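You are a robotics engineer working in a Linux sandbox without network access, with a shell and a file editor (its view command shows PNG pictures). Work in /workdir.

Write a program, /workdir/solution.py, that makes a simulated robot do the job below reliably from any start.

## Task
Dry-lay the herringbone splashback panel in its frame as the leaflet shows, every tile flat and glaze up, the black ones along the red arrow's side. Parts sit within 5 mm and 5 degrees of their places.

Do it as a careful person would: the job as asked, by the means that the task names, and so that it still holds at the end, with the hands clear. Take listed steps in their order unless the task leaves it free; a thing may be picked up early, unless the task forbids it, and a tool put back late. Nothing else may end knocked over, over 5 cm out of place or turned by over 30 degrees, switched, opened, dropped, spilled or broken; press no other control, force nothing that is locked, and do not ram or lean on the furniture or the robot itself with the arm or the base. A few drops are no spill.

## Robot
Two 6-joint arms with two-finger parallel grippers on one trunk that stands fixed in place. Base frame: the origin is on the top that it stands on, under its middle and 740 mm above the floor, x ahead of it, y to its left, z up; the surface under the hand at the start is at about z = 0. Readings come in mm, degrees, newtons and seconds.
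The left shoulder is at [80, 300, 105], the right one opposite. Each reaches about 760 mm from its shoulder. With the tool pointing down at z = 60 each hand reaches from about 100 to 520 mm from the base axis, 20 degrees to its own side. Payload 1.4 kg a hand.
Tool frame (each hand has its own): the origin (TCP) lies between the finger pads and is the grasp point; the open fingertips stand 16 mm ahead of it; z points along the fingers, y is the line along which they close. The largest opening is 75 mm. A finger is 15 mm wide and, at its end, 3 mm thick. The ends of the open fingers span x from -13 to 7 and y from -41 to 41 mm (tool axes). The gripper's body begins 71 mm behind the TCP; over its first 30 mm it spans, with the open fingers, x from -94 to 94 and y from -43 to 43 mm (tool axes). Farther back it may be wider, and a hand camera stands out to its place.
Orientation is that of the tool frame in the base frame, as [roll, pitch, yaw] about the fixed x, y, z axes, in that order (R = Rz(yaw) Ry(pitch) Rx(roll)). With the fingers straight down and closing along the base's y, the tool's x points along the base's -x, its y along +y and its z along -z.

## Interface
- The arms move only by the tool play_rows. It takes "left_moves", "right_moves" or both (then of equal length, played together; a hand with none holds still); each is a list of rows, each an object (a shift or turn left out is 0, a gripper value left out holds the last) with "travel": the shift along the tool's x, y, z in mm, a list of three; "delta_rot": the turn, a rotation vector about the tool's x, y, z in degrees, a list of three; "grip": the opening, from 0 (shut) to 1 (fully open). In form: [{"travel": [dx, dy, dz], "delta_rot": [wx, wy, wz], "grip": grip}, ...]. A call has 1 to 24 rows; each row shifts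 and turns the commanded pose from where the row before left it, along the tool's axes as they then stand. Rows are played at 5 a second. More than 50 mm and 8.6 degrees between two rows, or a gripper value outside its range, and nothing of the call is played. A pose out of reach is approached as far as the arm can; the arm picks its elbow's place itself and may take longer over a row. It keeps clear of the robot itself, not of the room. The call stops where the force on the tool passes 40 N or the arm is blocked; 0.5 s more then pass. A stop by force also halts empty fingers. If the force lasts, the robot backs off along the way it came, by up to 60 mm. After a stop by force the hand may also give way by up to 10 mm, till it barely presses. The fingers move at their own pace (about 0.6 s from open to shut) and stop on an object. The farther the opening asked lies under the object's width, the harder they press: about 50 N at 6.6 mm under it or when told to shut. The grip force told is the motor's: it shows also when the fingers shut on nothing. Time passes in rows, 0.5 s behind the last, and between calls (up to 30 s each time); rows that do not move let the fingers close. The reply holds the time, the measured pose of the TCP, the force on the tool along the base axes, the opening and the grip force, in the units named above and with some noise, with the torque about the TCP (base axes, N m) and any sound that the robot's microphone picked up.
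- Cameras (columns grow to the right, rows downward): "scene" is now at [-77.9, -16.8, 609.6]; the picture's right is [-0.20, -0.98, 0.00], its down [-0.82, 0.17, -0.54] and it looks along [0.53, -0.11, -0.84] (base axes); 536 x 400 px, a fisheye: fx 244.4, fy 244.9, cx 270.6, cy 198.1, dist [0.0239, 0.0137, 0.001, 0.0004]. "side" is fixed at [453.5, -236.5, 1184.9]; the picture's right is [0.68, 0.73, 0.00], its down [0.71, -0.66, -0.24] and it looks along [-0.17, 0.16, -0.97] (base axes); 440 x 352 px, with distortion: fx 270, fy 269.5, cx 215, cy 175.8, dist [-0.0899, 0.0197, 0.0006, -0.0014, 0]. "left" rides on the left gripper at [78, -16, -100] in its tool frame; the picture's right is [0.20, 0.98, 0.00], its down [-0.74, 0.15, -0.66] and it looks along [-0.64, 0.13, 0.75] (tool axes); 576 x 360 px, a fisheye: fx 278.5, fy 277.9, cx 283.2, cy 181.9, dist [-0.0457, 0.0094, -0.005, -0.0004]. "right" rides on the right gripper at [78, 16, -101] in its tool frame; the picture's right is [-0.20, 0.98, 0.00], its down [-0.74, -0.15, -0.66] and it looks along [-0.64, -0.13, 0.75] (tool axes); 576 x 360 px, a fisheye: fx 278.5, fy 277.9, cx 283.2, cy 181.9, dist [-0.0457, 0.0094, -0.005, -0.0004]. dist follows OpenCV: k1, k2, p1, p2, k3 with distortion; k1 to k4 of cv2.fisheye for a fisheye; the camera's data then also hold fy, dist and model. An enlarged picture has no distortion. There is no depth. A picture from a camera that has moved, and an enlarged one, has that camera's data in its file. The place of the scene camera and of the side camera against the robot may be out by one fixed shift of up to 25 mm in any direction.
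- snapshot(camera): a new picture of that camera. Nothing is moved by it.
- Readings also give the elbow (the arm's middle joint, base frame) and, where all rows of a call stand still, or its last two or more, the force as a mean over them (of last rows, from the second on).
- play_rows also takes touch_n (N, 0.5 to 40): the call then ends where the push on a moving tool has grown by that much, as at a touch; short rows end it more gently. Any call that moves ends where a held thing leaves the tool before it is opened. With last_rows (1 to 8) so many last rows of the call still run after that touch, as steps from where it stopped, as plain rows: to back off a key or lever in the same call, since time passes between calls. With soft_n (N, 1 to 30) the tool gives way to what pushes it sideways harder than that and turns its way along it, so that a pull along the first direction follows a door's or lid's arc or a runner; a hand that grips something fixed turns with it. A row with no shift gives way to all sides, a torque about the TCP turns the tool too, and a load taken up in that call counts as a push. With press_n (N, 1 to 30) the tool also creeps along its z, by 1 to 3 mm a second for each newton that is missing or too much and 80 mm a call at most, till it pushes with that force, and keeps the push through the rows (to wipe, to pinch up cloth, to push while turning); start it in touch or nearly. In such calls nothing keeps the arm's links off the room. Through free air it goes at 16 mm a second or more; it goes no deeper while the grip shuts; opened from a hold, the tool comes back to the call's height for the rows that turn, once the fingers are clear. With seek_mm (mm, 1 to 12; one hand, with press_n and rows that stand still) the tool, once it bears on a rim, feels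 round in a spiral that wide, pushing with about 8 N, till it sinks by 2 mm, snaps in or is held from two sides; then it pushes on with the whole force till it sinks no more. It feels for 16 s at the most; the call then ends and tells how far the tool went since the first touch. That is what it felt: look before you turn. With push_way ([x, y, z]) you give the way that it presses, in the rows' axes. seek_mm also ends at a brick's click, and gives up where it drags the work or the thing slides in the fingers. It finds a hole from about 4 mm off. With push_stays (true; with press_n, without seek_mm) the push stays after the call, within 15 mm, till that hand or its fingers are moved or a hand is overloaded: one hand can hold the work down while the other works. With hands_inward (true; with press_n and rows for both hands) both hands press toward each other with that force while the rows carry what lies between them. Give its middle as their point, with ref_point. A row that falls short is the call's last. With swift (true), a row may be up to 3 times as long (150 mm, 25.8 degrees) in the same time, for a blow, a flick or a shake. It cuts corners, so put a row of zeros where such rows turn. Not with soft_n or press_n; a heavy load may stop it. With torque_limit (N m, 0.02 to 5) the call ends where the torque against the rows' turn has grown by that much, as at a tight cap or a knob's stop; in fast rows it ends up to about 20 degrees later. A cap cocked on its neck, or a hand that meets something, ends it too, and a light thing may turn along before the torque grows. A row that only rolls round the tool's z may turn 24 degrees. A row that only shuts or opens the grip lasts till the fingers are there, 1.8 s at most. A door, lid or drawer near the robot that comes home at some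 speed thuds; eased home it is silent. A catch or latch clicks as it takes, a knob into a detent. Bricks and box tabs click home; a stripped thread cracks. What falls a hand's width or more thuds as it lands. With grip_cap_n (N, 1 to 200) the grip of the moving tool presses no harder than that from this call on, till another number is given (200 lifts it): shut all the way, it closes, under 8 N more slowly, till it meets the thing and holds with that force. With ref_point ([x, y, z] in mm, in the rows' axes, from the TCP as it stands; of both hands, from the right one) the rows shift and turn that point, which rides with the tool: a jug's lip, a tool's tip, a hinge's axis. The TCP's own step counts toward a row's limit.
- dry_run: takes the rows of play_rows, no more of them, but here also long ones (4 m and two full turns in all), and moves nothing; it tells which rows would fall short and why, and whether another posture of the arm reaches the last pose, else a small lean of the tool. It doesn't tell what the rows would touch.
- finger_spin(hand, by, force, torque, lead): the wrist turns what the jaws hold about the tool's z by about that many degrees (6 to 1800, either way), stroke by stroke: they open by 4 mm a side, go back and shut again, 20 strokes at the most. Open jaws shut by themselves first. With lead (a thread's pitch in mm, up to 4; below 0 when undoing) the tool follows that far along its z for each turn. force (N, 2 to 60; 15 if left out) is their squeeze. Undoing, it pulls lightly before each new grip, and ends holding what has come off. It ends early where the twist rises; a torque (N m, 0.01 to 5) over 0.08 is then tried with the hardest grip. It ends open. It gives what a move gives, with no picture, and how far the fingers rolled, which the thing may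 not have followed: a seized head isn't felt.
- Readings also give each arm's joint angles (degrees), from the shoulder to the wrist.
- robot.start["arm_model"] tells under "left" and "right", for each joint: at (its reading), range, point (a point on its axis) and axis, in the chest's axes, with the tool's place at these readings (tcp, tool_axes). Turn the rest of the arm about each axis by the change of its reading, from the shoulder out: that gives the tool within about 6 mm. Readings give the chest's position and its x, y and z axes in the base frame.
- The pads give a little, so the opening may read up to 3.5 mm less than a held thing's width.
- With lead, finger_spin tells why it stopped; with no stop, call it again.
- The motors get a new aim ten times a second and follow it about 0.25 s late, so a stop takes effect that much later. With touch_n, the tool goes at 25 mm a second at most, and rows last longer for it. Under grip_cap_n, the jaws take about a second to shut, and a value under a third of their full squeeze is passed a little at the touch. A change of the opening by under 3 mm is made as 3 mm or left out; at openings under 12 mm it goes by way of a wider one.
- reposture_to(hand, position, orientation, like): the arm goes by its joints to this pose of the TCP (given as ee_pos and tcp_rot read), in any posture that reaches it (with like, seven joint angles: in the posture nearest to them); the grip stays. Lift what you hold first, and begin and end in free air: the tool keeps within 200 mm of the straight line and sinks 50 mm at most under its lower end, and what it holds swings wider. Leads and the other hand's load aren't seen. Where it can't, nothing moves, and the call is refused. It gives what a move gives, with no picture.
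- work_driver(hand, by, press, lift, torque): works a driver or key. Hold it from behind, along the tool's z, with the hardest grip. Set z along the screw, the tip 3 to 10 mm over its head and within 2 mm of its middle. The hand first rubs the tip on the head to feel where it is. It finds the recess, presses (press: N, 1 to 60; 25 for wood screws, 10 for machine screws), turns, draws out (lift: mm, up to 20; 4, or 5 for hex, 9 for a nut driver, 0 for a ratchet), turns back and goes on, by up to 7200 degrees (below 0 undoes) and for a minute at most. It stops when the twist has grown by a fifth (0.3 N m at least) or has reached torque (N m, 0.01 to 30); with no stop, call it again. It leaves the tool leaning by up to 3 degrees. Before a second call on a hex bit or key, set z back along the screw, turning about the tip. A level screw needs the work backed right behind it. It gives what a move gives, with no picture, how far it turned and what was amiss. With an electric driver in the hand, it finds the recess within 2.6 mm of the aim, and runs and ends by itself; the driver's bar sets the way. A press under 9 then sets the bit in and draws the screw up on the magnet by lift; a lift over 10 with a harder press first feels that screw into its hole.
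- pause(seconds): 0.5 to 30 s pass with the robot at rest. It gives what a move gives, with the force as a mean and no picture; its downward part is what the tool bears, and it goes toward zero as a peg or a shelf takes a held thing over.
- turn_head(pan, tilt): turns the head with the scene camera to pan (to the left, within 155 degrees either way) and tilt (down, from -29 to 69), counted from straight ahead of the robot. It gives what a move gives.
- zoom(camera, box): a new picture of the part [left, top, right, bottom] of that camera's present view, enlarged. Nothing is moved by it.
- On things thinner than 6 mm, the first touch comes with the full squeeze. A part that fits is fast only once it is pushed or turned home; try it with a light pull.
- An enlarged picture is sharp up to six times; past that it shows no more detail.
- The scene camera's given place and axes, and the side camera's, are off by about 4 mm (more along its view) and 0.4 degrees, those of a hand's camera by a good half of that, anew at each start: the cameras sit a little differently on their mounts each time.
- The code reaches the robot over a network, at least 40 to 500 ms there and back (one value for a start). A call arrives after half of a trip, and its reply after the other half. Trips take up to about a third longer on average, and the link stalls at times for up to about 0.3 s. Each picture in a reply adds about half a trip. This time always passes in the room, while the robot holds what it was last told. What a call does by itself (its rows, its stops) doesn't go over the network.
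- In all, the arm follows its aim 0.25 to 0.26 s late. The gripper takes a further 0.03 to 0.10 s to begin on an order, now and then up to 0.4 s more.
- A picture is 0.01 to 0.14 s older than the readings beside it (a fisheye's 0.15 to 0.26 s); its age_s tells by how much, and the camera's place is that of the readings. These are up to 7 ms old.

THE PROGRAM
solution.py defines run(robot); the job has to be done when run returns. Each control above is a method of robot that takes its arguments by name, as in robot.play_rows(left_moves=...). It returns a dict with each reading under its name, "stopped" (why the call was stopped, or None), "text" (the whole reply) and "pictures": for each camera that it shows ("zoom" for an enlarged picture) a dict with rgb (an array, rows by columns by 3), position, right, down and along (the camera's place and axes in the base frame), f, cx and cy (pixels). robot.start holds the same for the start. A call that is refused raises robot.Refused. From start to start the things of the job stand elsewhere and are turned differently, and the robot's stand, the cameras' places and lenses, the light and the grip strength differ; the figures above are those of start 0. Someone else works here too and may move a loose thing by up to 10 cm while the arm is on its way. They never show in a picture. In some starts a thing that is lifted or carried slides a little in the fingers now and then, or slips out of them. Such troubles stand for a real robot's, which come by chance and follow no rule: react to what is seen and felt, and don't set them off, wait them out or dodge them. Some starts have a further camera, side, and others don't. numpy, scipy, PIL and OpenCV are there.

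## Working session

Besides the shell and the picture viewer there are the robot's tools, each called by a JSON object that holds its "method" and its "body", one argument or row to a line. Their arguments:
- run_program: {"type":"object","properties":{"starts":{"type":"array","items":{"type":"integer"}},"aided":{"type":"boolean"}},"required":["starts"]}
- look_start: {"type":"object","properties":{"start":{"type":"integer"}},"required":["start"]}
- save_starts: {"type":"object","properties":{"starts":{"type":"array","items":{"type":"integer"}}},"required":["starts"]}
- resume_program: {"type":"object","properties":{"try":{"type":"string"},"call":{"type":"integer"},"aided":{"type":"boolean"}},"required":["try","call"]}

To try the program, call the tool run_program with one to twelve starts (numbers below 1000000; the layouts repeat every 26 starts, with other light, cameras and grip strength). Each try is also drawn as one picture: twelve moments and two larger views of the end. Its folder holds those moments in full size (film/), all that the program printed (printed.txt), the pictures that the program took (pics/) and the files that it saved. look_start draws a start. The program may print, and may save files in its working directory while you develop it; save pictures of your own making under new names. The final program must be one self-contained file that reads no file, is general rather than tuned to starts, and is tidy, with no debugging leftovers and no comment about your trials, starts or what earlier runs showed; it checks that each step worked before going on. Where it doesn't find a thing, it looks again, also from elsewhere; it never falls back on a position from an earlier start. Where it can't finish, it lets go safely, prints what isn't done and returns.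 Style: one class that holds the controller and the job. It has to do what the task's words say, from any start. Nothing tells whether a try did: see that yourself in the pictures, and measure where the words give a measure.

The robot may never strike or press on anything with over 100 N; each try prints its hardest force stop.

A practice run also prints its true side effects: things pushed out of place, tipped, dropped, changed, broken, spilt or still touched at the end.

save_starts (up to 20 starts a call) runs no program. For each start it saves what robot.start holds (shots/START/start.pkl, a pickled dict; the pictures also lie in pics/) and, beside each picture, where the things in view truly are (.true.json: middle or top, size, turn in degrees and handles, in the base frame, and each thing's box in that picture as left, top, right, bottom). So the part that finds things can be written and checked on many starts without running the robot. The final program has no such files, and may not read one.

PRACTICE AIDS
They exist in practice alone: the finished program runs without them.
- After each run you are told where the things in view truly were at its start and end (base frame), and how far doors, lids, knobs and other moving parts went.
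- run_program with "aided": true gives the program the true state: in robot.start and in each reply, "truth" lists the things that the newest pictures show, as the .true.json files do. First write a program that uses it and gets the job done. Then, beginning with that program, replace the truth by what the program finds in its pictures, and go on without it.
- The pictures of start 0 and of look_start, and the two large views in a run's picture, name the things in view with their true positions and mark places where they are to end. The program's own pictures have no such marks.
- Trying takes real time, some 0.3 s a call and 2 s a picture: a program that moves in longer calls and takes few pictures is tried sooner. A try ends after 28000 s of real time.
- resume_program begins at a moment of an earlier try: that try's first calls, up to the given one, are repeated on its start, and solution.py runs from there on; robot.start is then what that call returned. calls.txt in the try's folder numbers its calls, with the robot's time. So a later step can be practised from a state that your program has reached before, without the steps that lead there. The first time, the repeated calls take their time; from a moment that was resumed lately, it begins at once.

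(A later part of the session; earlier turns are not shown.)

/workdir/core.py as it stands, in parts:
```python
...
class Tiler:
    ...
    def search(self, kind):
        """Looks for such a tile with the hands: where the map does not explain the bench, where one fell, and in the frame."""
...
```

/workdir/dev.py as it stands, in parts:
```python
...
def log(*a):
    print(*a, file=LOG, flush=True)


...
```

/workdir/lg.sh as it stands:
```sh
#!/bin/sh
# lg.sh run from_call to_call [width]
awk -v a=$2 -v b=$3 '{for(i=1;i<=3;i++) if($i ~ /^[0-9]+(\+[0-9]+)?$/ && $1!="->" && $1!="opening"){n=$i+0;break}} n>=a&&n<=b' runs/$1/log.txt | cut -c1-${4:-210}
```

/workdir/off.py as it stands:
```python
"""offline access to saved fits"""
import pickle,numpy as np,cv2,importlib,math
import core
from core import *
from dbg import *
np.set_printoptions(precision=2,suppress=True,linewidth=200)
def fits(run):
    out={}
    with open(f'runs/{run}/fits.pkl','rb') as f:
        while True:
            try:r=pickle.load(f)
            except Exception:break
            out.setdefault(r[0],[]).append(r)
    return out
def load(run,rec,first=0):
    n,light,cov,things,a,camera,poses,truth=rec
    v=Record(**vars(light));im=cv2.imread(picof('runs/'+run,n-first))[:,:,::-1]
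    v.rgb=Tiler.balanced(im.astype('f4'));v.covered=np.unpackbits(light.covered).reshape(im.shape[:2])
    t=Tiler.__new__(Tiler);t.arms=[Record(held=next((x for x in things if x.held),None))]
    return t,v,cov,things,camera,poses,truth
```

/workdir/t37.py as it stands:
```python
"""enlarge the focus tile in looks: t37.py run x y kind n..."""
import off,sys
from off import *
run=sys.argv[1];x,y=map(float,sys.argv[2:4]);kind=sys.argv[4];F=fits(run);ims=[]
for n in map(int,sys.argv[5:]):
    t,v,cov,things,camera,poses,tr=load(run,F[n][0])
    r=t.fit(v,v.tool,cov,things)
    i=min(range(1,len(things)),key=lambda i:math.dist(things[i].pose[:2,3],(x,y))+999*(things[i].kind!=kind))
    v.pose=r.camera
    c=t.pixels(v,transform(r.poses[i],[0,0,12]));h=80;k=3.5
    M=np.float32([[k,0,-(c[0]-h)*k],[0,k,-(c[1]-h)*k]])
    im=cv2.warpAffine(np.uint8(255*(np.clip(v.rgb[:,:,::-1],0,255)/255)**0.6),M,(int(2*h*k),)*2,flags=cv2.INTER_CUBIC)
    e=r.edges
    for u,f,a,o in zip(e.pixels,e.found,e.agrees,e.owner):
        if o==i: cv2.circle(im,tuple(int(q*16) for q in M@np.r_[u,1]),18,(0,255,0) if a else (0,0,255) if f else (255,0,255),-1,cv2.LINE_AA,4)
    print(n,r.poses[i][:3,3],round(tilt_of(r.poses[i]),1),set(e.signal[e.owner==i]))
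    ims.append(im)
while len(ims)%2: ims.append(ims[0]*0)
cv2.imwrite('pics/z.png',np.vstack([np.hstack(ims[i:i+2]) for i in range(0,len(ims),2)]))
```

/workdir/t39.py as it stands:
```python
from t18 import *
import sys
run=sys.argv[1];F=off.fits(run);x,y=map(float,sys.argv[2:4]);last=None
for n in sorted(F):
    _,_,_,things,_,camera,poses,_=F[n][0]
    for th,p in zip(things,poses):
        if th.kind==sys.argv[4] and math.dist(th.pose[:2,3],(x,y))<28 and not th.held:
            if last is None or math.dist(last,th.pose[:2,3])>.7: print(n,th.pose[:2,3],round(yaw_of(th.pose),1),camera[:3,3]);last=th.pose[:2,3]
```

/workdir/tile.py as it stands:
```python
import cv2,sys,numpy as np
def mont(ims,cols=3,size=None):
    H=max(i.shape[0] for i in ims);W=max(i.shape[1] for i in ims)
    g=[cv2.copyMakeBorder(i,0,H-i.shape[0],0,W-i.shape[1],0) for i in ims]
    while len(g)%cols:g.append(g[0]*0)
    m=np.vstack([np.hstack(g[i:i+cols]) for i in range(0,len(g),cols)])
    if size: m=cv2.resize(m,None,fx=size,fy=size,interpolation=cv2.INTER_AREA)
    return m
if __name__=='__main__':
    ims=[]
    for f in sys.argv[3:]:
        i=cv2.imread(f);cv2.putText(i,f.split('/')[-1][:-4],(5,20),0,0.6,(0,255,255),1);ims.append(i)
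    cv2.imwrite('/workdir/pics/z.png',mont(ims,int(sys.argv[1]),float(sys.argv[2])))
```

```bash
cd /workdir && ./lg.sh 034_start15 255 480 175 | grep -v "^ *sup" | sed 's/ sd\[[^]]*\]//' | head -90
```

```text
  look 256 r tr=0 d[0.0 0.0 0.0|0.0 0.0 0.0] n=14/30 foc=0.47 (523.7,-502.2,11.9|-13.0 t0.8) moved[0.8 -0.3 0.2|-0.0 0.1 0.3] est-true [-17.2  -0.2  -0.1] 0.0
lay 258 right blue tile (column 3, row 2) (374.1,-222.9,9.4|-0.3)
  look 260 r tr=1 d[-0.6 -1.0 0.8|-0.2 0.2 -0.1] n=251/337 foc=0.41 (366.4,-227.5,38.9|-0.3 t1.5) moved[-0.7 -1.1 0.8|-0.2 0.2 -0.1] est-true [-18.4   2.5  -6.
  settle 261+2 ok=1 miss[-0.0 -0.5 0.6|-0.1 0.0 0.0] lead[ 2.9 -2.8  2.6]
  settle 263+4 ok=0 miss[-2.1 -0.5 -2.1|-0.1 0.5 -0.1] lead[-1.7 -3.9 -5.7]
  settle 267+6 ok=0 miss[-0.6 -0.9 -2.4|0.0 0.1 0.1] lead[-6.1  0.5 -7. ]
  look 274 r tr=1 d[0.1 -0.6 0.6|-0.1 -0.1 -0.1] n=225/348 foc=0.43 (375.3,-222.3,17.8|-0.4) moved[0.2 -0.6 0.5|-0.1 -0.1 0.0] est-true [-17.8   2.8  -7.2] 0.6
  settle 274+4 ok=0 miss[-0.9 -0.4 -2.9|-0.1 -0.1 -0.1] lead[-7.1 -1.4 -7.2]
  settle 278+4 ok=0 miss[-1.0 0.2 -4.8|-0.0 -0.5 -0.0] lead[-6.1 -1.  -6.1]
  look 285 r tr=1 d[-0.4 0.5 -0.3|-0.0 0.2 0.1] n=278/374 foc=0.37 (369.3,-222.5,31.9|-0.2 t3.2) moved[-0.5 0.7 -0.2|0.0 0.2 -0.1] est-true [-19.3   2.6  -7.1]
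  settle 286+2 ok=1 miss[-0.0 1.2 0.2|-0.1 -0.1 -0.0] lead[ 2.2 -0.9  0.7]
  look 289 r tr=1 d[-0.0 0.9 0.4|0.0 -0.0 0.1] n=269/374 foc=0.33 (369.8,-228.5,28.6|-0.2) moved[-0.0 0.9 0.4|0.0 -0.0 0.1] est-true [-18.2   2.4  -6.4] -0.2
  settle 289+0 ok=1 miss[0.0 0.3 -0.2|-0.2 -0.1 -0.1] lead[ 2.2 -0.9  0.7]
  settle 289+4 ok=0 miss[-3.2 0.1 -2.1|-0.1 0.7 -0.1] lead[-6.3 -2.8 -6.2]
  settle 293+6 ok=0 miss[-0.1 -0.1 -2.4|-0.1 -0.1 0.1] lead[-5.9 -1.2 -7. ]
  look 300 r tr=1 d[0.3 -0.8 0.6|-0.1 -0.1 -0.1] n=231/355 foc=0.47 (374.7,-223.7,17.9|-0.3) moved[0.2 -1.2 0.7|-0.2 -0.0 0.1] est-true [-18.3   2.3  -7.1] -0.
  settle 300+4 ok=0 miss[-0.3 -0.3 -3.2|-0.0 0.1 -0.1] lead[-6.8 -0.1 -6.9]
  settle 304+4 ok=0 miss[-0.6 -0.4 -4.9|-0.0 -0.1 0.1] lead[-5.8 -1.4 -6. ]
  look 311 r tr=1 d[-0.1 0.3 -0.3|0.0 0.1 0.1] n=278/371 foc=0.37 (369.7,-223.0,31.5|-0.4 t2.7) moved[-0.1 0.6 -0.4|0.0 0.1 -0.1] est-true [-19.    2.   -6.5] 
  settle 312+1 ok=1 miss[0.1 0.4 -0.0|0.3 -0.2 -0.3] lead[ 1.9 -2.3  1.8]
  look 314 r tr=1 d[-0.4 1.0 0.2|0.1 0.1 0.1] n=269/375 foc=0.33 (369.3,-227.7,28.6|0.1 t0.4) moved[-0.4 1.0 0.2|0.1 0.1 0.1] est-true [-17.7   2.3  -6.4] 0.1
  settle 314+0 ok=1 miss[0.5 -0.6 -0.2|0.2 -0.3 -0.4] lead[ 1.9 -2.3  1.8]
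  settle 314+4 ok=0 miss[-1.9 -0.4 -2.1|-0.2 0.6 0.1] lead[-4.1 -3.2 -5.8]
  settle 318+6 ok=0 miss[-1.0 -0.2 -2.4|-0.0 0.3 0.1] lead[-6.9 -2.1 -7.1]
  look 325 r tr=1 d[0.4 -0.7 0.4|-0.1 -0.1 -0.1] n=225/348 foc=0.43 (376.0,-222.8,17.6|-0.5 t0.5) moved[0.4 -0.4 0.4|-0.2 -0.1 -0.1] est-true [-18.1   3.2  -6.
  settle 325+4 ok=0 miss[-1.5 -0.5 -2.7|-0.1 -0.1 -0.1] lead[-6.9 -1.5 -7. ]
  settle 329+4 ok=0 miss[-1.7 -0.3 -4.4|-0.0 -0.1 -0.1] lead[-6.  -2.7 -6.1]
  look 336 r tr=1 d[0.1 -0.6 -0.3|-0.0 0.0 -0.1] n=282/373 foc=0.37 (370.3,-224.0,30.3|-0.1 t2.9) moved[0.0 -0.9 -0.3|0.1 0.0 -0.2] est-true [-18.4   3.   -6.7
  settle 337+1 ok=1 miss[1.0 -0.6 0.6|0.2 -0.3 -0.2] lead[ 2.4 -2.4  2.5]
  look 339 r tr=1 d[-0.5 1.3 0.5|0.0 0.1 0.2] n=280/378 foc=0.37 (368.3,-226.1,28.3|0.0 t0.4) moved[-0.5 1.5 0.5|0.0 0.1 0.2] est-true [-17.7   2.9  -6.7] 0.0
  settle 339+1 ok=1 miss[-0.7 0.5 0.4|-0.2 0.3 0.1] lead[ 1.8 -2.1  3. ]
  settle 340+4 ok=0 miss[-2.0 -1.1 -2.3|-0.0 0.5 -0.0] lead[-2.9 -3.4 -5.8]
  settle 344+6 ok=0 miss[-0.9 -0.5 -2.5|0.1 0.1 0.1] lead[-7.  -0.4 -6.8]
  look 351 r tr=1 d[0.5 -1.4 0.3|-0.2 -0.2 -0.4] n=227/352 foc=0.37 (376.0,-223.8,17.6|-0.6 t0.4) moved[0.6 -1.7 0.3|-0.2 -0.2 -0.2] est-true [-18.    2.2  -7.
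  settle 351+4 ok=0 miss[-1.9 -0.5 -2.8|-0.0 -0.1 0.1] lead[-7.1 -0.2 -6.9]
  settle 355+4 ok=0 miss[-2.3 0.2 -4.6|0.0 -0.4 -0.0] lead[-6.1 -0.9 -5.9]
TROUBLE 361 blue tile (column 3, row 2) the blue tile does not go into its place
=== 361 t=417 blue tile (column 3, row 2)
put_down 363 right (492.0,-232.0,0.0|-0.0)
  look 365 r tr=1 d[-2.9 0.1 0.1|-0.4 0.3 0.1] n=148/188 foc=0.34 (480.9,-228.4,39.8|0.0 t0.8) moved[-3.0 -0.1 0.1|-0.4 0.2 0.1] est-true [-20.1  -0.3  -6.2] 0
  settle 366+1 ok=1 miss[-0.4 -0.2 -0.1|0.1 -0.1 0.0] lead[ 1.4 -2.9 -1. ]
  opening 65.0 -> 65.4 
  look 370 r tr=1 d[-0.1 0.3 -1.4|0.3 -0.1 0.2] n=125/143 foc=1.00 (498.5,-232.4,0.0|0.9) moved[6.1 -0.6 0.0|-0.0 0.0 0.9] est-true [-14.5  -0.4   0. ] -0.1
find_lost 372 right
  look 374 r tr=1 d[0.6 -1.0 1.9|-0.0 -0.1 -0.1] n=442/530
  fallen_in 374 namespace blue(374.1,-222.9,9.4|-0.3)
  -> None
  look 376 r tr=1 d[0.4 -0.5 0.3|-0.2 -0.0 0.1] n=485/583
  fallen_in 376 namespace blue(374.1,-222.9,9.4|-0.3)
  -> None
  look 378 r tr=1 d[-0.3 1.7 1.5|0.1 0.0 0.0] n=336/428
  fallen_in 378 namespace blue(374.1,-222.9,9.4|-0.3)
  -> None
  look 380 r tr=1 d[-0.5 -1.0 -0.1|-0.0 -0.3 -0.0] n=479/537
  fallen_in 380 namespace blue(374.1,-222.9,9.4|-0.3)
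  -> None
  look 382 r tr=1 d[-0.4 0.7 0.5|-0.1 -0.0 0.2] n=386/483
  fallen_in 382 namespace blue(374.1,-222.9,9.4|-0.3)
  -> None
-> whi(348.5,-173.0,9.4|-0.4) bla(408.0,-351.4,9.4|-89.2)
pick 382 right blue(498.2,-231.9,0.0|1.1) (498.2,-231.9,0.0|-88.9) 0
  look 384 r tr=1 d[-0.9 -0.9 0.2|-0.3 -0.2 0.3] n=228/256 foc=1.00 (499.4,-231.5,0.0|-88.9) moved[1.2 0.3 0.0|0.0 0.0 0.0] est-true [-13.6   0.5   0. ] 0.1
  settle 385+1 ok=1 miss[-0.5 -1.2 0.5|-0.2 -0.2 0.1] lead[ 0.6 -1.6 -2.2]
  settle 386+1 ok=1 miss[0.1 -0.3 1.0|-0.2 0.0 0.1] lead[ 0.7 -1.9 -1.2]
  look 388 r tr=1 d[-0.6 0.6 0.3|-0.3 -0.3 -0.1] n=117/135 foc=1.00 (499.1,-230.9,0.0|-89.1) moved[-0.2 0.6 -0.0|0.0 0.0 -0.2] est-true [-13.9   1.1   0. ] -0.
  settle 388+0 ok=1 miss[0.4 -0.3 0.1|0.1 0.3 -0.1] lead[ 0.7 -1.9 -1.2]
  opening 0.0 -> 50.4 
  look 391 r tr=1 d[-0.0 -0.5 -0.2|-0.1 -0.1 0.1] n=116/135 foc=1.00 (497.9,-231.1,11.7|-88.8 t0.6) moved[-0.2 -0.6 -0.1|0.3 0.0 0.3] est-true [-13.1   0.9   0
lay 393 right blue tile (column 3, row 2) (374.1,-222.9,9.4|-0.3)
  look 395 r tr=1 d[1.5 -0.9 0.3|0.1 -0.3 -0.2] n=278/327 foc=1.00 (369.2,-227.7,39.3|-0.8) moved[1.4 -0.6 0.4|0.1 -0.7 -0.3] est-true [-12.8   1.3  -0.7] 0.2
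  settle 396+0 ok=1 miss[0.7 -1.6 -1.1|-0.1 -0.1 0.2] lead[ 0.6 -1.5  0.9]
  settle 396+2 ok=1 miss[0.3 0.6 0.1|0.2 -0.3 -0.0] lead[ 0.8 -1.2 -0.8]
  settle 398+2 ok=1 miss[0.3 0.8 0.7|0.0 -0.3 -0.2] lead[2.3 0.3 0.8]
  look 401 r tr=1 d[-0.3 -0.2 0.2|-0.1 -0.1 0.0] n=271/325 foc=0.86 (373.7,-223.9,15.9|-0.1) moved[-0.3 -0.5 0.3|0.0 -0.1 -0.0] est-true [-13.3   1.1  -1.1] -0
  settle 401+1 ok=1 miss[-0.3 1.0 0.0|-0.1 0.0 0.3] lead[2.  1.3 0.9]
  settle 402+3 ok=1 miss[-0.1 -0.2 0.1|0.3 0.1 -0.2] lead[ 2.1  1.2 -1.3]
  opening 60.0 -> 60.5 
  inspect 407 right blue(374.6,-222.5,9.4|-0.1)
    look 408 r tr=1 d[0.7 -0.0 -0.3|-0.0 -0.0 0.1] n=343/402 foc=0.93 (374.5,-222.8,13.5|2.0 t7.8) moved[-0.1 -0.3 4.1|5.0 -6.0 1.8] est-true [-13.2   1.7   4.
    look 412 r tr=1 d[-0.1 0.0 0.1|0.1 0.1 -0.0] n=238/282 foc=0.86 (374.2,-225.0,10.2|-0.2 t1.3) moved[-0.2 -2.2 -3.4|-6.3 5.7 -2.0] est-true [-12.8   0.2   1
  -> 6
=== 412 t=483 green tile (column 4, row 2)
pick 412 right green(157.7,-24.4,-0.0|174.5) (157.7,-24.4,-0.0|-5.5) 0
  look 414 r tr=1 d[1.2 -0.5 -0.9|-0.5 -0.5 -0.0] n=291/323 foc=1.00 (156.3,-24.0,-0.0|-5.7) moved[-1.4 0.3 0.0|0.0 0.0 -0.1]
  settle 415+1 ok=1 miss[-0.4 -0.9 -0.1|-0.0 0.2 -0.1] lead[-1.  -1.3 -1.8]
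  settle 416+1 ok=1 miss[0.3 -0.0 1.2|0.0 -0.2 0.1] lead[-0.7 -1.3 -0.6]
  look 418 r tr=1 d[-0.2 -0.6 -0.5|-0.2 -0.5 0.1] n=176/194 foc=1.00 (156.3,-24.1,-0.0|-5.8) moved[0.0 -0.1 0.0|-0.0 0.0 -0.2]
  settle 418+0 ok=1 miss[0.4 0.5 1.1|0.2 0.4 -0.2] lead[-0.7 -1.3 -0.6]
  opening 0.0 -> 50.7 
  look 421 r tr=1 d[0.3 0.1 0.1|0.2 0.2 0.1] n=148/177 foc=1.00 (154.6,-26.9,11.9|-5.3 t0.8) moved[0.3 0.0 0.4|0.2 0.3 0.4]
```

```bash
cd /workdir && ./lg.sh 034_start15 235 257 175 | grep -v "^ *sup" | head -20; python t37.py 034_start15 523 -502 blue $(./lg.sh 034_start15 235 261 | awk '$1=="look"{print $2}' | tail -4)
```

```text
  settle 236+5 ok=1 miss[0.7 0.5 0.0|0.1 -0.4 0.0] lead[ 4.4 -0.7  1.2]
  look 242 r tr=1 d[-0.6 -0.7 0.2|-0.1 0.0 0.0] sd[0.5 0.3 0.3] n=268/311 foc=1.00 (348.6,-172.2,17.4|-0.5 t1.4) moved[0.7 -0.9 -0.3|-0.3 1.0 -0.2] est-true [-13.2   1.9   0.4
  settle 242+1 ok=1 miss[0.0 0.4 1.6|-0.0 -0.3 0.1] lead[ 4.5 -0.3  2.9]
  settle 243+0 ok=1 miss[0.0 0.4 -0.1|-0.0 -0.3 0.1] lead[ 4.5 -0.3  2.9]
  opening 60.0 -> 60.6 
  inspect 246 right white(348.4,-170.4,9.4|-0.4)
    look 247 r tr=1 d[0.4 -0.9 -0.1|0.0 -0.2 -0.2] sd[0.5 0.3 0.2] n=349/401 foc=1.00 (348.6,-172.7,9.4|-0.4) moved[0.2 -2.3 0.0|-0.1 -0.0 -0.1] est-true [-13.4   1.3   0.4] -
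  -> 6
=== 247 t=308 blue tile (column 3, row 2)
pick 247 right blue(526.7,-501.8,0.0|76.6) (526.7,-501.8,0.0|-13.4) 20
  look 249 r tr=1 d[3.0 0.0 7.8|-0.8 -1.6 -0.1] sd[2.4 2.5 1. ] n=56/56 foc=1.00 (525.1,-501.8,0.0|-13.2) moved[-1.7 0.0 -0.0|0.0 0.0 0.3] est-true [-16.9   1.2   0. ] -0.2
  settle 250+1 ok=1 miss[-0.7 -0.4 2.1|0.1 0.1 -0.0] lead[-0.3 -2.7  0.3]
  settle 251+1 ok=1 miss[0.2 0.7 0.2|0.0 0.1 -0.0] lead[-0.1 -2.1  0.4]
  look 253 r tr=0 d[-0.1 0.4 -0.2|0.1 -0.1 -0.0] sd[2.1 2.1 1.2] n=19/38 foc=0.00 (525.1,-501.8,0.0|-13.2) moved[0.0 0.0 0.0|0.0 0.0 0.0] est-true [-16.9   1.2   0. ] -0.2
  settle 253+0 ok=1 miss[0.2 0.7 -0.4|0.0 0.1 -0.0] lead[-0.1 -2.1  0.4]
  opening 0.0 -> 50.4 
  look 256 r tr=0 d[0.0 0.0 0.0|0.0 0.0 0.0] sd[2.4 2.4 1.4] n=14/30 foc=0.47 (523.7,-502.2,11.9|-13.0 t0.8) moved[0.8 -0.3 0.2|-0.0 0.1 0.3] est-true [-17.2  -0.2  -0.1] 0.0
249 [ 525.06 -501.76    0.  ] 0.0 {np.str_('top'), np.str_('blue')}
253 [ 525.24 -503.13    0.  ] 0.0 {np.str_('top'), np.str_('blue')}
256 [ 523.68 -502.22   11.93] 0.8 {np.str_('top'), np.str_('blue')}
260 [ 370.23 -227.1    39.22] 1.9 {np.str_('top'), np.str_('blue')}
```

View /workdir/pics/z.png

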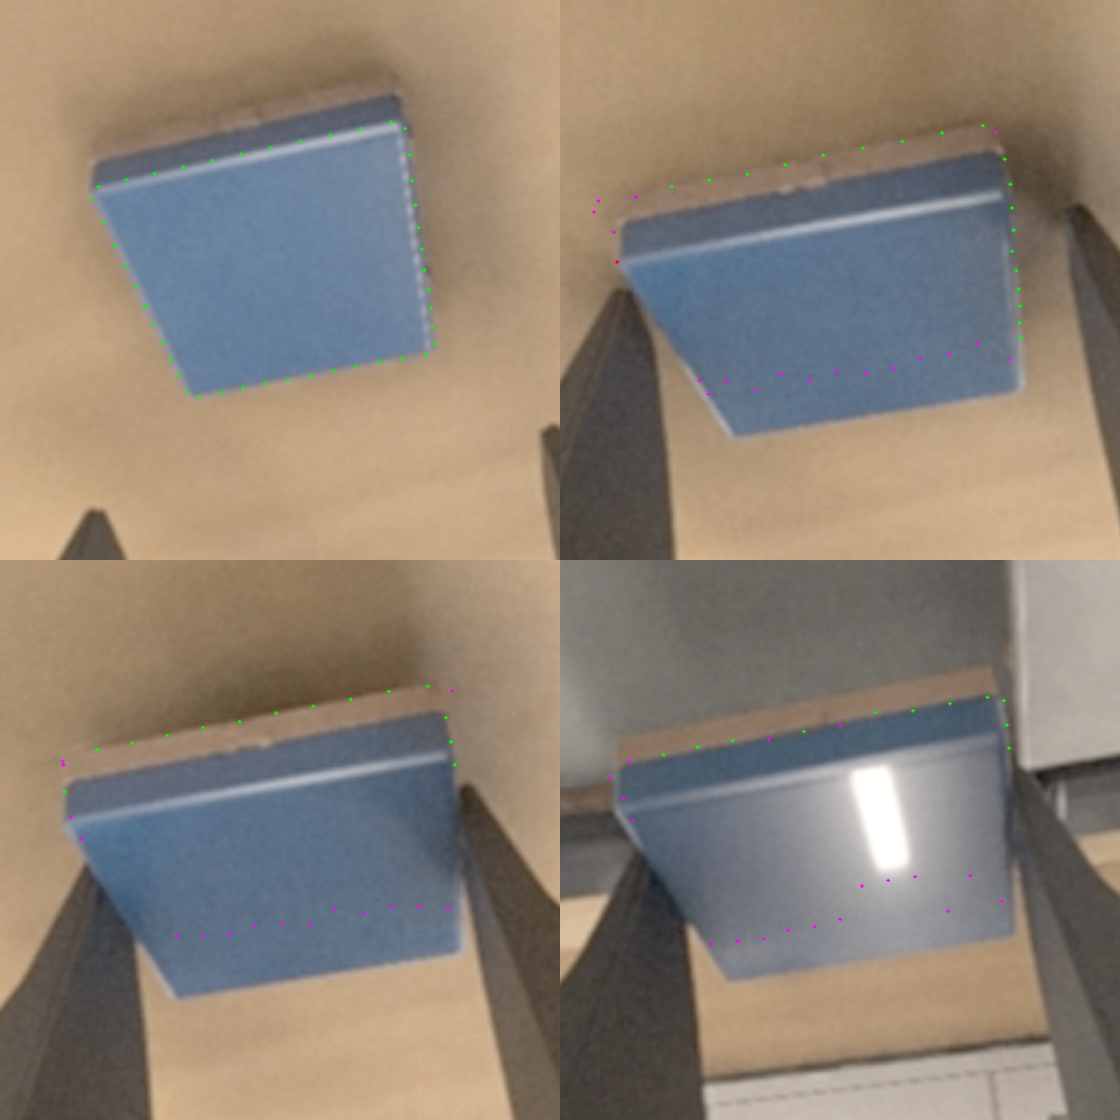

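```bash
cd /workdir && cat > t40.py <<'E'
import glob,re,numpy as np
pre=[];held=[]
for f in sorted(glob.glob('runs/03[04]_*/log.txt')):
    L=open(f).read().split('\n');last=None;holding=False;kind=None
    for l in L:
        w=l.split()
        if not w: continue
        if w[0]=='pick': kind=w[3][:3];holding=False
        if w[0]=='look' and 'foc=' in l:
            last=(f[5:-8],int(w[1]),kind,float(re.search(r'foc=([\d.]+)',l)[1]),w[3])
            if holding: held.append(last)
        if w[0]=='opening':
            holding=w[1]=='0.0' and float(w[3])>10
            if w[1]=='0.0': pre.append(last)
        if w[0]=='TROUBLE' and 'slipped' in l: holding=False
for name,a in (('pre',pre),('held',held)):
    for k in ('bla','blu','gre','whi'):
        v=[x[3] for x in a if x[2]==k];print(name,k,len(v),np.percentile(v,[0,1,3,10,50]).round(2))
print([x for x in pre if x[3]<.6])
import collections
d=collections.defaultdict(list)
for x in held:
    if x[3]<.6: d[x[0],x[2]].append((x[1],x[3]))
for k,v in d.items(): print(k,len(v),v[:6])
E
python t40.py
```

```text
pre bla 106 [0.25 0.61 0.7  0.87 0.96]
pre blu 130 [0.   0.95 0.95 0.98 1.  ]
pre gre 135 [0.91 0.94 0.96 1.   1.  ]
pre whi 130 [0.77 0.97 0.99 1.   1.  ]
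held bla 350 [0.   0.55 0.6  0.72 0.9 ]
held blu 417 [0.25 0.34 0.42 0.69 0.96]
held gre 457 [0.67 0.72 0.76 0.8  0.98]
held whi 453 [0.68 0.74 0.79 0.85 0.98]
[('034_start15', 253, 'blu', 0.0, 'tr=0'), ('034_start36', 223, 'bla', 0.25, 'tr=1')]
('030_start12', 'blu') 2 [(136, 0.57), (675, 0.53)]
('030_start13', 'bla') 2 [(140, 0.48), (209, 0.58)]
('030_start25', 'blu') 2 [(697, 0.5), (701, 0.5)]
('030_start7', 'blu') 4 [(566, 0.34), (569, 0.43), (575, 0.41), (606, 0.58)]
('034_start15', 'blu') 13 [(256, 0.47), (260, 0.41), (274, 0.43), (285, 0.37), (289, 0.33), (300, 0.47)]
('034_start24', 'blu') 2 [(777, 0.25), (781, 0.25)]
('034_start29', 'bla') 1 [(154, 0.0)]
('034_start29', 'blu') 1 [(580, 0.56)]
('034_start36', 'bla') 6 [(150, 0.55), (1071, 0.55), (1089, 0.48), (1100, 0.58), (1105, 0.59), (1196, 0.55)]
('034_start42', 'blu') 2 [(668, 0.55), (671, 0.59)]
('034_start50', 'bla') 1 [(169, 0.55)]
('034_start6', 'blu') 1 [(766, 0.5)]
```

```bash
cd /workdir && ./lg.sh 034_start15 423 480 175 | grep -v "^ *sup" | sed 's/ sd\[[^]]*\]//' | head -24; ./lg.sh 034_start15 975 1110 175 | grep -v "^ *sup\|fallen\|-> None" | sed 's/ sd\[[^]]*\]//' | tail -22
```

```text
lay 423 right green tile (column 4, row 2) (373.7,-300.4,9.4|89.7)
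  look 425 r tr=1 d[-1.1 2.6 0.9|0.2 0.4 0.2] n=340/419 foc=1.00 (364.3,-298.7,40.0|89.3 t1.6) moved[-0.9 2.8 0.9|0.2 0.4 -0.1]
  settle 426+1 ok=1 miss[0.7 -1.3 1.6|0.0 -0.1 -0.1] lead[ 1.4 -5.   3.1]
  settle 427+4 ok=0 miss[-1.5 0.6 -2.4|0.2 0.6 -0.2] lead[-3.1 -2.9 -5.6]
  settle 431+6 ok=0 miss[0.0 0.7 -2.2|0.4 0.1 0.0] lead[ 1.6  5.4 -6.9]
  look 438 r tr=1 d[-0.6 -2.7 0.9|-0.3 -0.0 -0.3] n=278/338 foc=1.00 (373.3,-303.8,24.4|89.4 t0.6) moved[-0.6 -2.8 0.9|-0.2 -0.2 -0.3]
  settle 438+6 ok=0 miss[-0.6 1.6 -3.4|0.1 0.0 -0.1] lead[-0.9  7.  -7. ]
  look 445 r tr=1 d[0.3 0.2 -0.2|-0.0 -0.0 0.0] n=274/336 foc=1.00 (374.9,-301.6,24.5|89.8) moved[0.3 0.2 -0.2|0.0 0.0 -0.0]
  settle 445+4 ok=0 miss[-1.1 0.9 -2.8|-0.1 0.1 0.0] lead[-4.   6.8 -6.7]
  settle 449+4 ok=0 miss[-0.7 0.8 -4.5|-0.0 -0.1 -0.3] lead[-5.7  6.  -6.2]
  look 456 r tr=1 d[0.1 2.3 -0.4|0.2 -0.1 0.4] n=329/386 foc=1.00 (371.0,-294.0,37.6|90.5 t3.1) moved[0.2 2.3 -0.5|-0.1 -0.2 0.3]
  settle 457+1 ok=1 miss[0.5 -0.3 0.0|-0.1 0.1 -0.0] lead[ 1.4 -3.6  3.1]
  look 459 r tr=1 d[-0.3 0.8 0.1|0.2 0.2 -0.1] n=325/398 foc=1.00 (367.9,-303.1,28.5|89.8 t0.3) moved[-0.4 0.9 0.2|0.2 0.3 0.1]
  settle 459+0 ok=1 miss[0.8 -1.2 -0.1|-0.3 -0.2 -0.1] lead[ 1.4 -3.6  3.1]
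  settle 459+4 ok=0 miss[-1.2 0.5 -2.3|0.2 0.6 0.0] lead[-3.1 -3.2 -5.6]
  settle 463+6 ok=0 miss[-1.0 0.4 -2.2|0.1 0.0 -0.3] lead[-1.4  3.8 -7. ]
  look 470 r tr=1 d[-0.4 -2.3 0.8|-0.3 -0.1 -0.3] n=275/338 foc=1.00 (374.6,-303.2,24.3|89.6 t0.4) moved[-0.4 -2.5 0.8|-0.2 -0.1 -0.4]
  settle 470+6 ok=0 miss[-0.5 -1.2 -3.1|0.0 0.1 -0.0] lead[-4.1  5.  -7.1]
  look 477 r tr=1 d[0.4 -0.6 -0.0|-0.0 -0.0 -0.0] n=287/350 foc=1.00 (374.8,-299.5,24.4|89.7) moved[0.4 -0.6 0.0|0.0 -0.1 0.0]
  settle 477+4 ok=0 miss[-0.8 -0.5 -3.1|0.0 -0.1 -0.1] lead[-6.2  3.5 -6.9]
  settle 1083+1 ok=1 miss[-1.0 0.8 0.4|-0.0 0.2 -0.1] lead[-0.4  1.7 -1.7]
  settle 1084+1 ok=1 miss[0.7 -0.8 1.6|-0.2 -0.1 -0.1] lead[ 0.3  0.9 -0. ]
  look 1086 l tr=1 d[-0.4 0.4 -0.3|0.2 0.2 -0.1] n=338/418 foc=0.91 (219.6,-143.0,15.9|-90.1 t0.3) moved[-0.5 0.4 -0.4|0.1 0.1 0.1] est-true [-12.4   2.    0.9
  settle 1086+1 ok=1 miss[0.5 -1.0 0.0|-0.2 -0.2 0.2] lead[ 0.8 -0.1  0. ]
  settle 1087+2 ok=1 miss[0.0 -0.0 0.0|0.2 0.0 0.2] lead[ 0.6  0.4 -1.6]
  opening 60.0 -> 60.5 
  inspect 1091 left green(220.8,-144.3,9.4|-90.5)
    look 1092 l tr=1 d[-0.1 -0.5 -0.5|-0.1 -0.1 0.0] n=598/724 foc=0.89 (220.3,-142.2,10.0|-90.5 t0.8) moved[-0.5 2.1 0.6|-0.8 -0.1 0.0] est-true [-12.8   3.9 
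  -> 11
=== 1092 t=1210 white tile (column 4, row 4)
pick 1092 right white(262.7,-492.6,0.0|14.5) (262.7,-492.6,0.0|14.5) 0
  look 1096 r tr=1 d[-0.1 0.3 -0.7|0.8 -0.6 -0.4] n=180/197 foc=1.00 (261.1,-493.2,0.0|14.1) moved[-1.6 -0.6 0.0|0.0 -0.0 -0.3] est-true [-15.9   1.8   0. ] -0
  settle 1097+1 ok=1 miss[-1.0 -0.5 1.3|0.1 -0.1 -0.1] lead[-3.9 -0.5  1.1]
  settle 1098+2 ok=1 miss[0.2 -0.3 0.3|-0.1 0.1 -0.0] lead[-3.7 -0.7 -0.5]
  look 1101 r tr=1 d[1.5 1.1 -0.0|0.3 -0.0 0.5] n=120/121 foc=1.00 (261.7,-493.4,0.0|14.3) moved[0.5 -0.2 0.0|-0.0 -0.0 0.2] est-true [-15.3   1.6   0. ] -0.7
  settle 1101+0 ok=1 miss[-0.8 -1.6 -0.3|-0.3 0.1 -0.3] lead[-3.7 -0.7 -0.5]
  opening 0.0 -> 50.6 
  look 1104 r tr=1 d[0.8 -0.5 -0.0|-0.1 0.2 0.0] n=121/122 foc=1.00 (261.3,-492.5,9.8|14.5 t0.6) moved[0.8 -1.0 0.1|-0.0 0.1 0.2] est-true [-14.6   1.5   0.8] 
lay 1106 right white tile (column 4, row 4) (244.6,-275.1,9.4|-0.3)
  look 1108 r tr=1 d[1.2 -0.1 1.0|-0.1 -0.2 -0.2] n=430/576 foc=0.94 (241.3,-276.6,40.1|0.0 t0.5) moved[-0.0 -0.1 1.3|-0.3 -0.6 -0.0] est-true [-14.7   2.4   0
  settle 1109+1 ok=1 miss[-0.2 0.1 0.9|-0.3 -0.3 -0.2] lead[-2.8 -0.   1.5]
  settle 1110+2 ok=1 miss[0.1 -0.2 0.9|0.0 0.0 -0.0] lead[-3.  -0.3  0.9]
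```

```bash
cd /workdir && ./lg.sh 034_start15 975 1030 175 | grep -v "^ *sup\|settle" | sed 's/ sd\[[^]]*\]//' | head -24; python t39.py 034_start15 408 -351 black; python t39.py 034_start15 410 -248 black; python tile.py 2 1.0 runs/034_start15/L0412.jpg runs/034_start15/L0425.jpg runs/034_start15/L0438.jpg runs/034_start15/L0374.jpg
```

```text
TROUBLE 975 green tile (column 4, row 2) the green tile does not go into its place
=== 975 t=1056 green tile (column 4, row 2)
put_down 975 right (492.0,-304.0,0.0|-90.0)
  look 977 r tr=1 d[-0.9 2.1 0.2|0.5 0.2 -0.2] n=181/204 foc=1.00 (486.2,-299.7,39.7|-90.1 t1.2) moved[-1.2 2.2 0.1|0.5 0.1 -0.3]
  opening 65.0 -> 65.4 
  look 982 r tr=1 d[-0.2 1.7 -0.8|-0.3 -0.3 0.5] n=156/180 foc=1.00 (491.2,-302.6,-0.0|-89.8) moved[-0.6 1.5 -0.0|0.0 0.0 0.4]
find_lost 984 right
  look 986 r tr=1 d[0.0 -2.8 0.8|-0.2 -0.4 -0.0] n=298/334
  fallen_in 986 namespace green(373.7,-300.4,9.4|-90.3)
  -> None
  look 988 r tr=1 d[1.2 -0.3 0.2|0.3 -0.1 -0.3] n=471/541
  fallen_in 988 namespace green(373.7,-300.4,9.4|-90.3)
  -> None
  look 990 r tr=1 d[-0.8 -0.2 0.5|0.1 0.1 0.0] n=385/488
  fallen_in 990 namespace green(373.7,-300.4,9.4|-90.3)
  -> None
  look 992 r tr=1 d[0.5 -0.3 0.1|0.0 -0.1 0.3] n=457/552
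  fallen_in 992 namespace green(373.7,-300.4,9.4|-90.3)
  -> None
  look 994 r tr=1 d[0.5 0.0 -0.3|0.3 -0.1 -0.0] n=374/470
  fallen_in 994 namespace green(373.7,-300.4,9.4|-90.3)
  -> None
-> bla(408.9,-351.2,9.4|-90.3) whi(262.7,-492.6,0.0|14.5)
pick 994 right green(490.1,-304.7,-0.0|-89.8) (490.1,-304.7,-0.0|-89.8) 0
155 [ 410.05 -351.63] -90.2 [ 423.48 -262.11  141.06]
160 [ 411.42 -351.27] -90.8 [ 453.03 -370.53  161.89]
249 [ 407.99 -351.35] -89.2 [ 420.19 -453.76  138.67]
438 [ 408.93 -353.66] -90.3 [ 355.64 -382.12  146.19]
565 [ 407.45 -352.67] -90.3 [ 352.61 -428.55  211.34]
604 [ 408.73 -354.58] -90.3 [ 358.01 -389.96  133.85]
707 [ 407.45 -352.79] -90.3 [ 354.21 -426.7   206.44]
709 [ 409.62 -350.1 ] -90.3 [ 247.29 -287.46  208.92]
742 [ 409.48 -353.27] -90.4 [ 357.41 -363.26  160.22]
844 [ 412.45 -353.25] -90.4 [ 477.56 -368.99  157.63]
852 [ 410.25 -354.63] -90.3 [ 243.07 -285.89  211.76]
988 [ 408.9  -351.19] -90.3 [ 247.72 -285.9   209.38]
1013 [ 409.22 -353.87] -90.3 [ 357.14 -381.08  142.97]
1032 [ 409.96 -353.89] -90.2 [ 303.24 -345.62  154.24]
1241 [ 409.53 -352.4 ] -90.1 [ 243.46 -359.71  110.5 ]
1252 [ 409.57 -351.4 ] -90.1 [ 241.88 -361.96  129.81]
1292 [ 409.55 -350.27] -90.2 [ 114.95 -201.13  141.46]
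1358 [ 409.82 -352.36] -90.1 [ 287.39 -295.53  140.44]
1441 [ 409.98 -353.13] -90.5 [ 308.82 -273.93  190.64]
110 [ 411.2 -248.5] 89.7 [ 395.96 -323.55  154.71]
142 [ 410.38 -249.01] 90.0 [ 422.77 -267.01  150.  ]
155 [ 410.9 -250.1] 90.0 [ 423.48 -262.11  141.06]
160 [ 410.94 -249.1 ] 90.1 [ 453.03 -370.53  161.89]
182 [ 409.39 -250.23] 90.0 [ 296.5  -101.59  137.52]
190 [ 409.01 -251.23] 90.5 [ 323.62 -175.44  165.06]
203 [ 409.88 -248.72] 90.1 [ 213.03 -102.14  165.04]
242 [ 409.79 -249.69] 89.9 [ 272.96 -154.71  140.62]
370 [ 409.85 -248.21] 89.8 [ 384.95 -216.59  110.79]
388 [ 408.69 -248.57] 88.9 [ 513.03 -151.84  122.94]
425 [ 409.66 -244.98] 88.9 [ 350.07 -379.41  160.79]
445 [ 410.41 -244.81] 88.8 [ 358.29 -381.08  145.78]
573 [ 410.57 -246.04] 89.2 [ 499.68 -213.5   153.24]
586 [ 411.31 -247.21] 89.9 [ 506.45 -210.97  119.02]
591 [ 411.07 -248.71] 89.8 [ 351.91 -401.9   151.56]
618 [ 410.8  -250.21] 89.4 [ 352.76 -395.06  137.42]
713 [ 410.97 -249.28] 90.0 [ 217.87 -208.17  174.85]
720 [ 410.16 -247.38] 90.7 [ 508.76 -242.28  137.14]
729 [ 409.88 -246.06] 90.2 [ 352.11 -369.63  177.25]
767 [ 410.52 -245.21] 89.9 [ 356.73 -364.61  160.34]
785 [ 411.2 -245. ] 89.8 [ 358.84 -363.01  177.75]
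848 [ 411.4  -246.89] 89.5 [ 276.37 -348.37  214.32]
850 [ 410.28 -247.08] 89.5 [ 350.64 -427.23  212.98]
852 [ 410.93 -246.08] 89.6 [ 243.07 -285.89  211.76]
856 [ 410.95 -245.07] 90.2 [ 214.75 -205.15  178.51]
858 [ 410.92 -245.85] 89.9 [ 466.44 -409.05  142.52]
863 [ 410.26 -247.21] 92.0 [ 475.62 -413.99   89.62]
883 [ 410.6  -245.61] 89.5 [ 391.51 -192.98  114.64]
925 [ 410.68 -244.9 ] 89.2 [ 391.21 -191.94  132.82]
986 [ 411.4  -247.37] 89.8 [ 315.29 -255.84  209.61]
988 [ 410.55 -248.15] 89.9 [ 247.72 -285.9   209.38]
1000 [ 410.29 -247.03] 90.4 [ 507.6  -223.56  123.13]
1003 [ 410.84 -249.33] 90.0 [ 507.51 -223.12  132.88]
1008 [ 410.74 -250.23] 89.9 [ 354.29 -385.7   159.97]
1013 [ 410.96 -246.94] 89.6 [ 357.14 -381.08  142.97]
1018 [ 411.41 -245.82] 89.5 [ 357.87 -378.69  167.34]
1032 [ 411.06 -245.17] 89.9 [ 303.24 -345.62  154.24]
1086 [ 410.51 -245.65] 89.6 [206.85 -47.49 125.96]
1119 [ 410.36 -246.56] 89.6 [ 169.42 -259.27  141.36]
1158 [ 410.03 -247.9 ] 89.6 [ 209.48 -309.69  126.5 ]
1241 [ 409.99 -246.84] 89.6 [ 243.46 -359.71  110.5 ]
1255 [ 409.84 -245.99] 89.7 [ 242.45 -365.3   121.32]
1276 [ 409.88 -245.1 ] 89.7 [ 445.65 -138.48  137.79]
1443 [ 410.73 -248.94] 89.7 [ 390.56 -260.6   170.61]
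1445 [ 410.49 -250.55] 89.6 [ 361.4  -266.4   159.17]
```

View /workdir/pics/z.png

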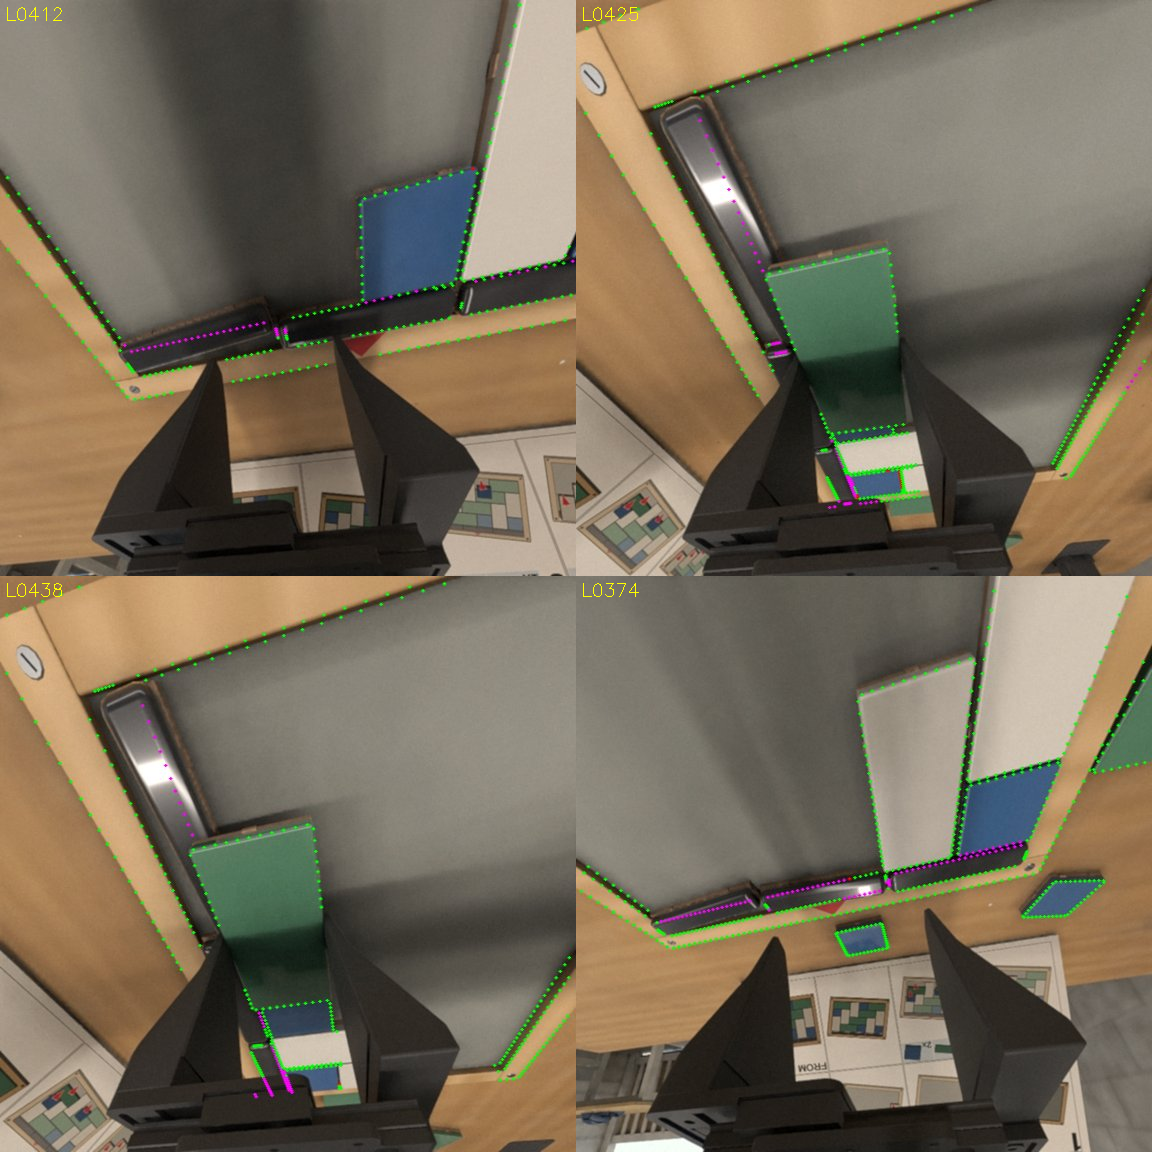

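```bash
cd /workdir && ./lg.sh 034_start15 88 162 215 | grep -v "^ *sup" | sed 's/ sd\[[^]]*\]//; s/ d\[[^]]*\]//' | sed -n '1,60p' | grep -v "^  settle.*ok=1" ; grep -h "^->.*frame" runs/034_start15/log.txt | head -1 | cut -c1-50; python t37.py 034_start15 410 -351 black 155 160 374 412
```

```text
  look 90 r tr=1 n=194/198 foc=0.96 (279.5,35.1,-0.0|1.0) moved[2.0 0.9 -0.0|0.0 0.0 1.0] est-true [-8.5  3.1 -0. ] -0.0
  opening 0.0 -> 20.3 
  look 96 r tr=1 n=214/241 foc=0.84 (277.5,34.4,9.9|0.8 t0.6) moved[-1.4 -0.7 -0.2|0.5 0.3 -0.1] est-true [-11.4   2.4  -0.1] -0.2
lay 98 right black tile (column 3, row 1) (410.7,-248.9,9.4|89.7)
  look 100 r tr=1 n=239/249 foc=0.82 (403.8,-247.9,41.3|89.5 t1.0) moved[-2.0 0.5 1.3|0.1 0.0 0.1] est-true [-14.1   1.1  -0.7] -0.5
  look 105 r tr=1 n=202/211 foc=0.82 (410.2,-249.3,12.2|89.3) moved[-0.0 0.0 0.4|-0.1 -0.0 -0.2] est-true [-13.8   2.8  -1.8] 0.3
  opening 30.0 -> 30.4 
  inspect 109 right black(411.2,-248.5,9.4|89.7)
    look 110 r tr=1 n=247/264 foc=0.75 (410.4,-249.0,9.4|90.0) moved[-0.8 -0.5 -0.0|-0.0 -0.0 0.3] est-true [-14.6   1.    0.4] 0.0 off[-0.2 -0.1 0.0|0.0 -0.0 0.3]
  -> 2
=== 112 t=150 black tile (column 5, row 1)
survey 112
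-> frame (306.6,-248.4,-0.0|-0.3) 12 gre(396.7,248.3,0.0|10.4) blu(480.5,-293.6,0.0|83.3) gre(224.1,158.8,0.0|62.5) blu(492.1,-32.6,0.0|74.9) blu(578.1,141.1,-0.0|34.7) gre(320.2,-41.1,0.0|-4.2) whi(411.0,-583.6,0.0
search 121 black
  look 124 r tr=0 n=0/0
  look 126 r tr=0 n=0/0
-> frame (306.6,-248.4,-0.0|-0.3) 15 gre(396.7,248.3,0.0|10.4) blu(480.5,-293.6,0.0|83.3) gre(224.1,158.8,0.0|62.5) blu(492.1,-32.6,0.0|74.9) blu(578.1,141.1,-0.0|34.7) gre(320.2,-41.1,0.0|-4.2) whi(411.0,-583.6,0.0
pick 126 right black(258.7,-724.2,-0.0|55.8) (258.7,-724.2,-0.0|-124.2) 10
  look 128 r tr=1 n=95/96 foc=0.98 (258.7,-723.7,0.0|-125.4) moved[-0.0 0.5 0.0|-0.0 0.0 -1.3] est-true [-14.3   4.3   0. ] -0.4
  look 133 r tr=1 n=87/89 foc=0.96 (258.1,-724.6,0.0|-125.0) moved[-0.5 -0.9 0.0|-0.0 0.0 0.4] est-true [-14.9   3.4   0. ] -0.0
  opening 0.0 -> 20.3 
  look 138 r tr=1 n=68/68 foc=1.00 (256.7,-725.6,15.8|-124.9) moved[-0.4 -0.5 0.1|-0.1 -0.2 0.2] est-true [-16.4   2.4  -0.2] -0.9
lay 140 right black tile (column 5, row 1) (410.2,-352.3,9.4|-90.3)
  look 142 r tr=1 n=283/293 foc=1.00 (403.3,-357.2,42.1|-90.0 t1.4) moved[-0.8 -0.9 1.8|-0.7 -0.6 0.1] est-true [-14.6   1.9  -0.9] -0.0
  look 146 r tr=1 n=245/268 foc=0.76 (411.6,-352.9,16.4|-91.5 t1.1) moved[1.2 -1.3 -0.6|0.9 0.2 -1.3] est-true [-12.3   1.   -1.6] -1.5
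  look 149 r tr=1 n=252/269 foc=0.85 (411.1,-351.8,18.1|-91.3 t1.0) moved[0.5 -0.6 0.8|-1.1 -0.0 -0.7] est-true [-11.9   0.3  -0.9] -2.3
  opening 30.0 -> 30.4 
  inspect 154 right black(410.0,-351.6,9.4|-90.2)
    look 155 r tr=1 n=266/301 foc=0.65 (411.4,-351.3,9.4|-90.8) moved[1.4 0.4 -0.0|0.0 0.0 -0.6] est-true [-9.6  1.7  0.4] -2.8 off[1.4 1.7 0.0|0.0 0.0 -0.5]
  -> 3
=== 157 t=203 blue tile (column 1, row 2)
pick 157 right blue(480.4,-294.5,0.0|83.1) (480.4,-294.5,0.0|83.1) 0
  look 160 r tr=1 n=132/167 foc=1.00 (479.9,-296.3,0.0|83.3) moved[-0.5 -1.8 0.0|-0.0 0.0 0.1] est-true [-14.1  -1.3   0. ] -0.7
  look 162 r tr=1 n=124/155 foc=1.00 (480.2,-297.1,0.0|83.1) moved[0.3 -0.8 -0.0|-0.0 0.0 -0.1] est-true [-13.8  -2.1   0. ] -0.9
-> frame (306.6,-248.4,-0.0|-0.3) 12 gre(396.2,246
155 [ 411.42 -351.27    9.4 ] 0.0 {np.str_('black')}
160 [ 412.53 -349.92    9.4 ] 0.0 {np.str_('black'), np.str_('glaze')}
374 [ 405.67 -351.5     9.4 ] 0.0 {np.str_('black'), np.str_('glaze')}
412 [ 408.02 -351.06    9.4 ] 0.0 {np.str_('black'), np.str_('glaze')}
```

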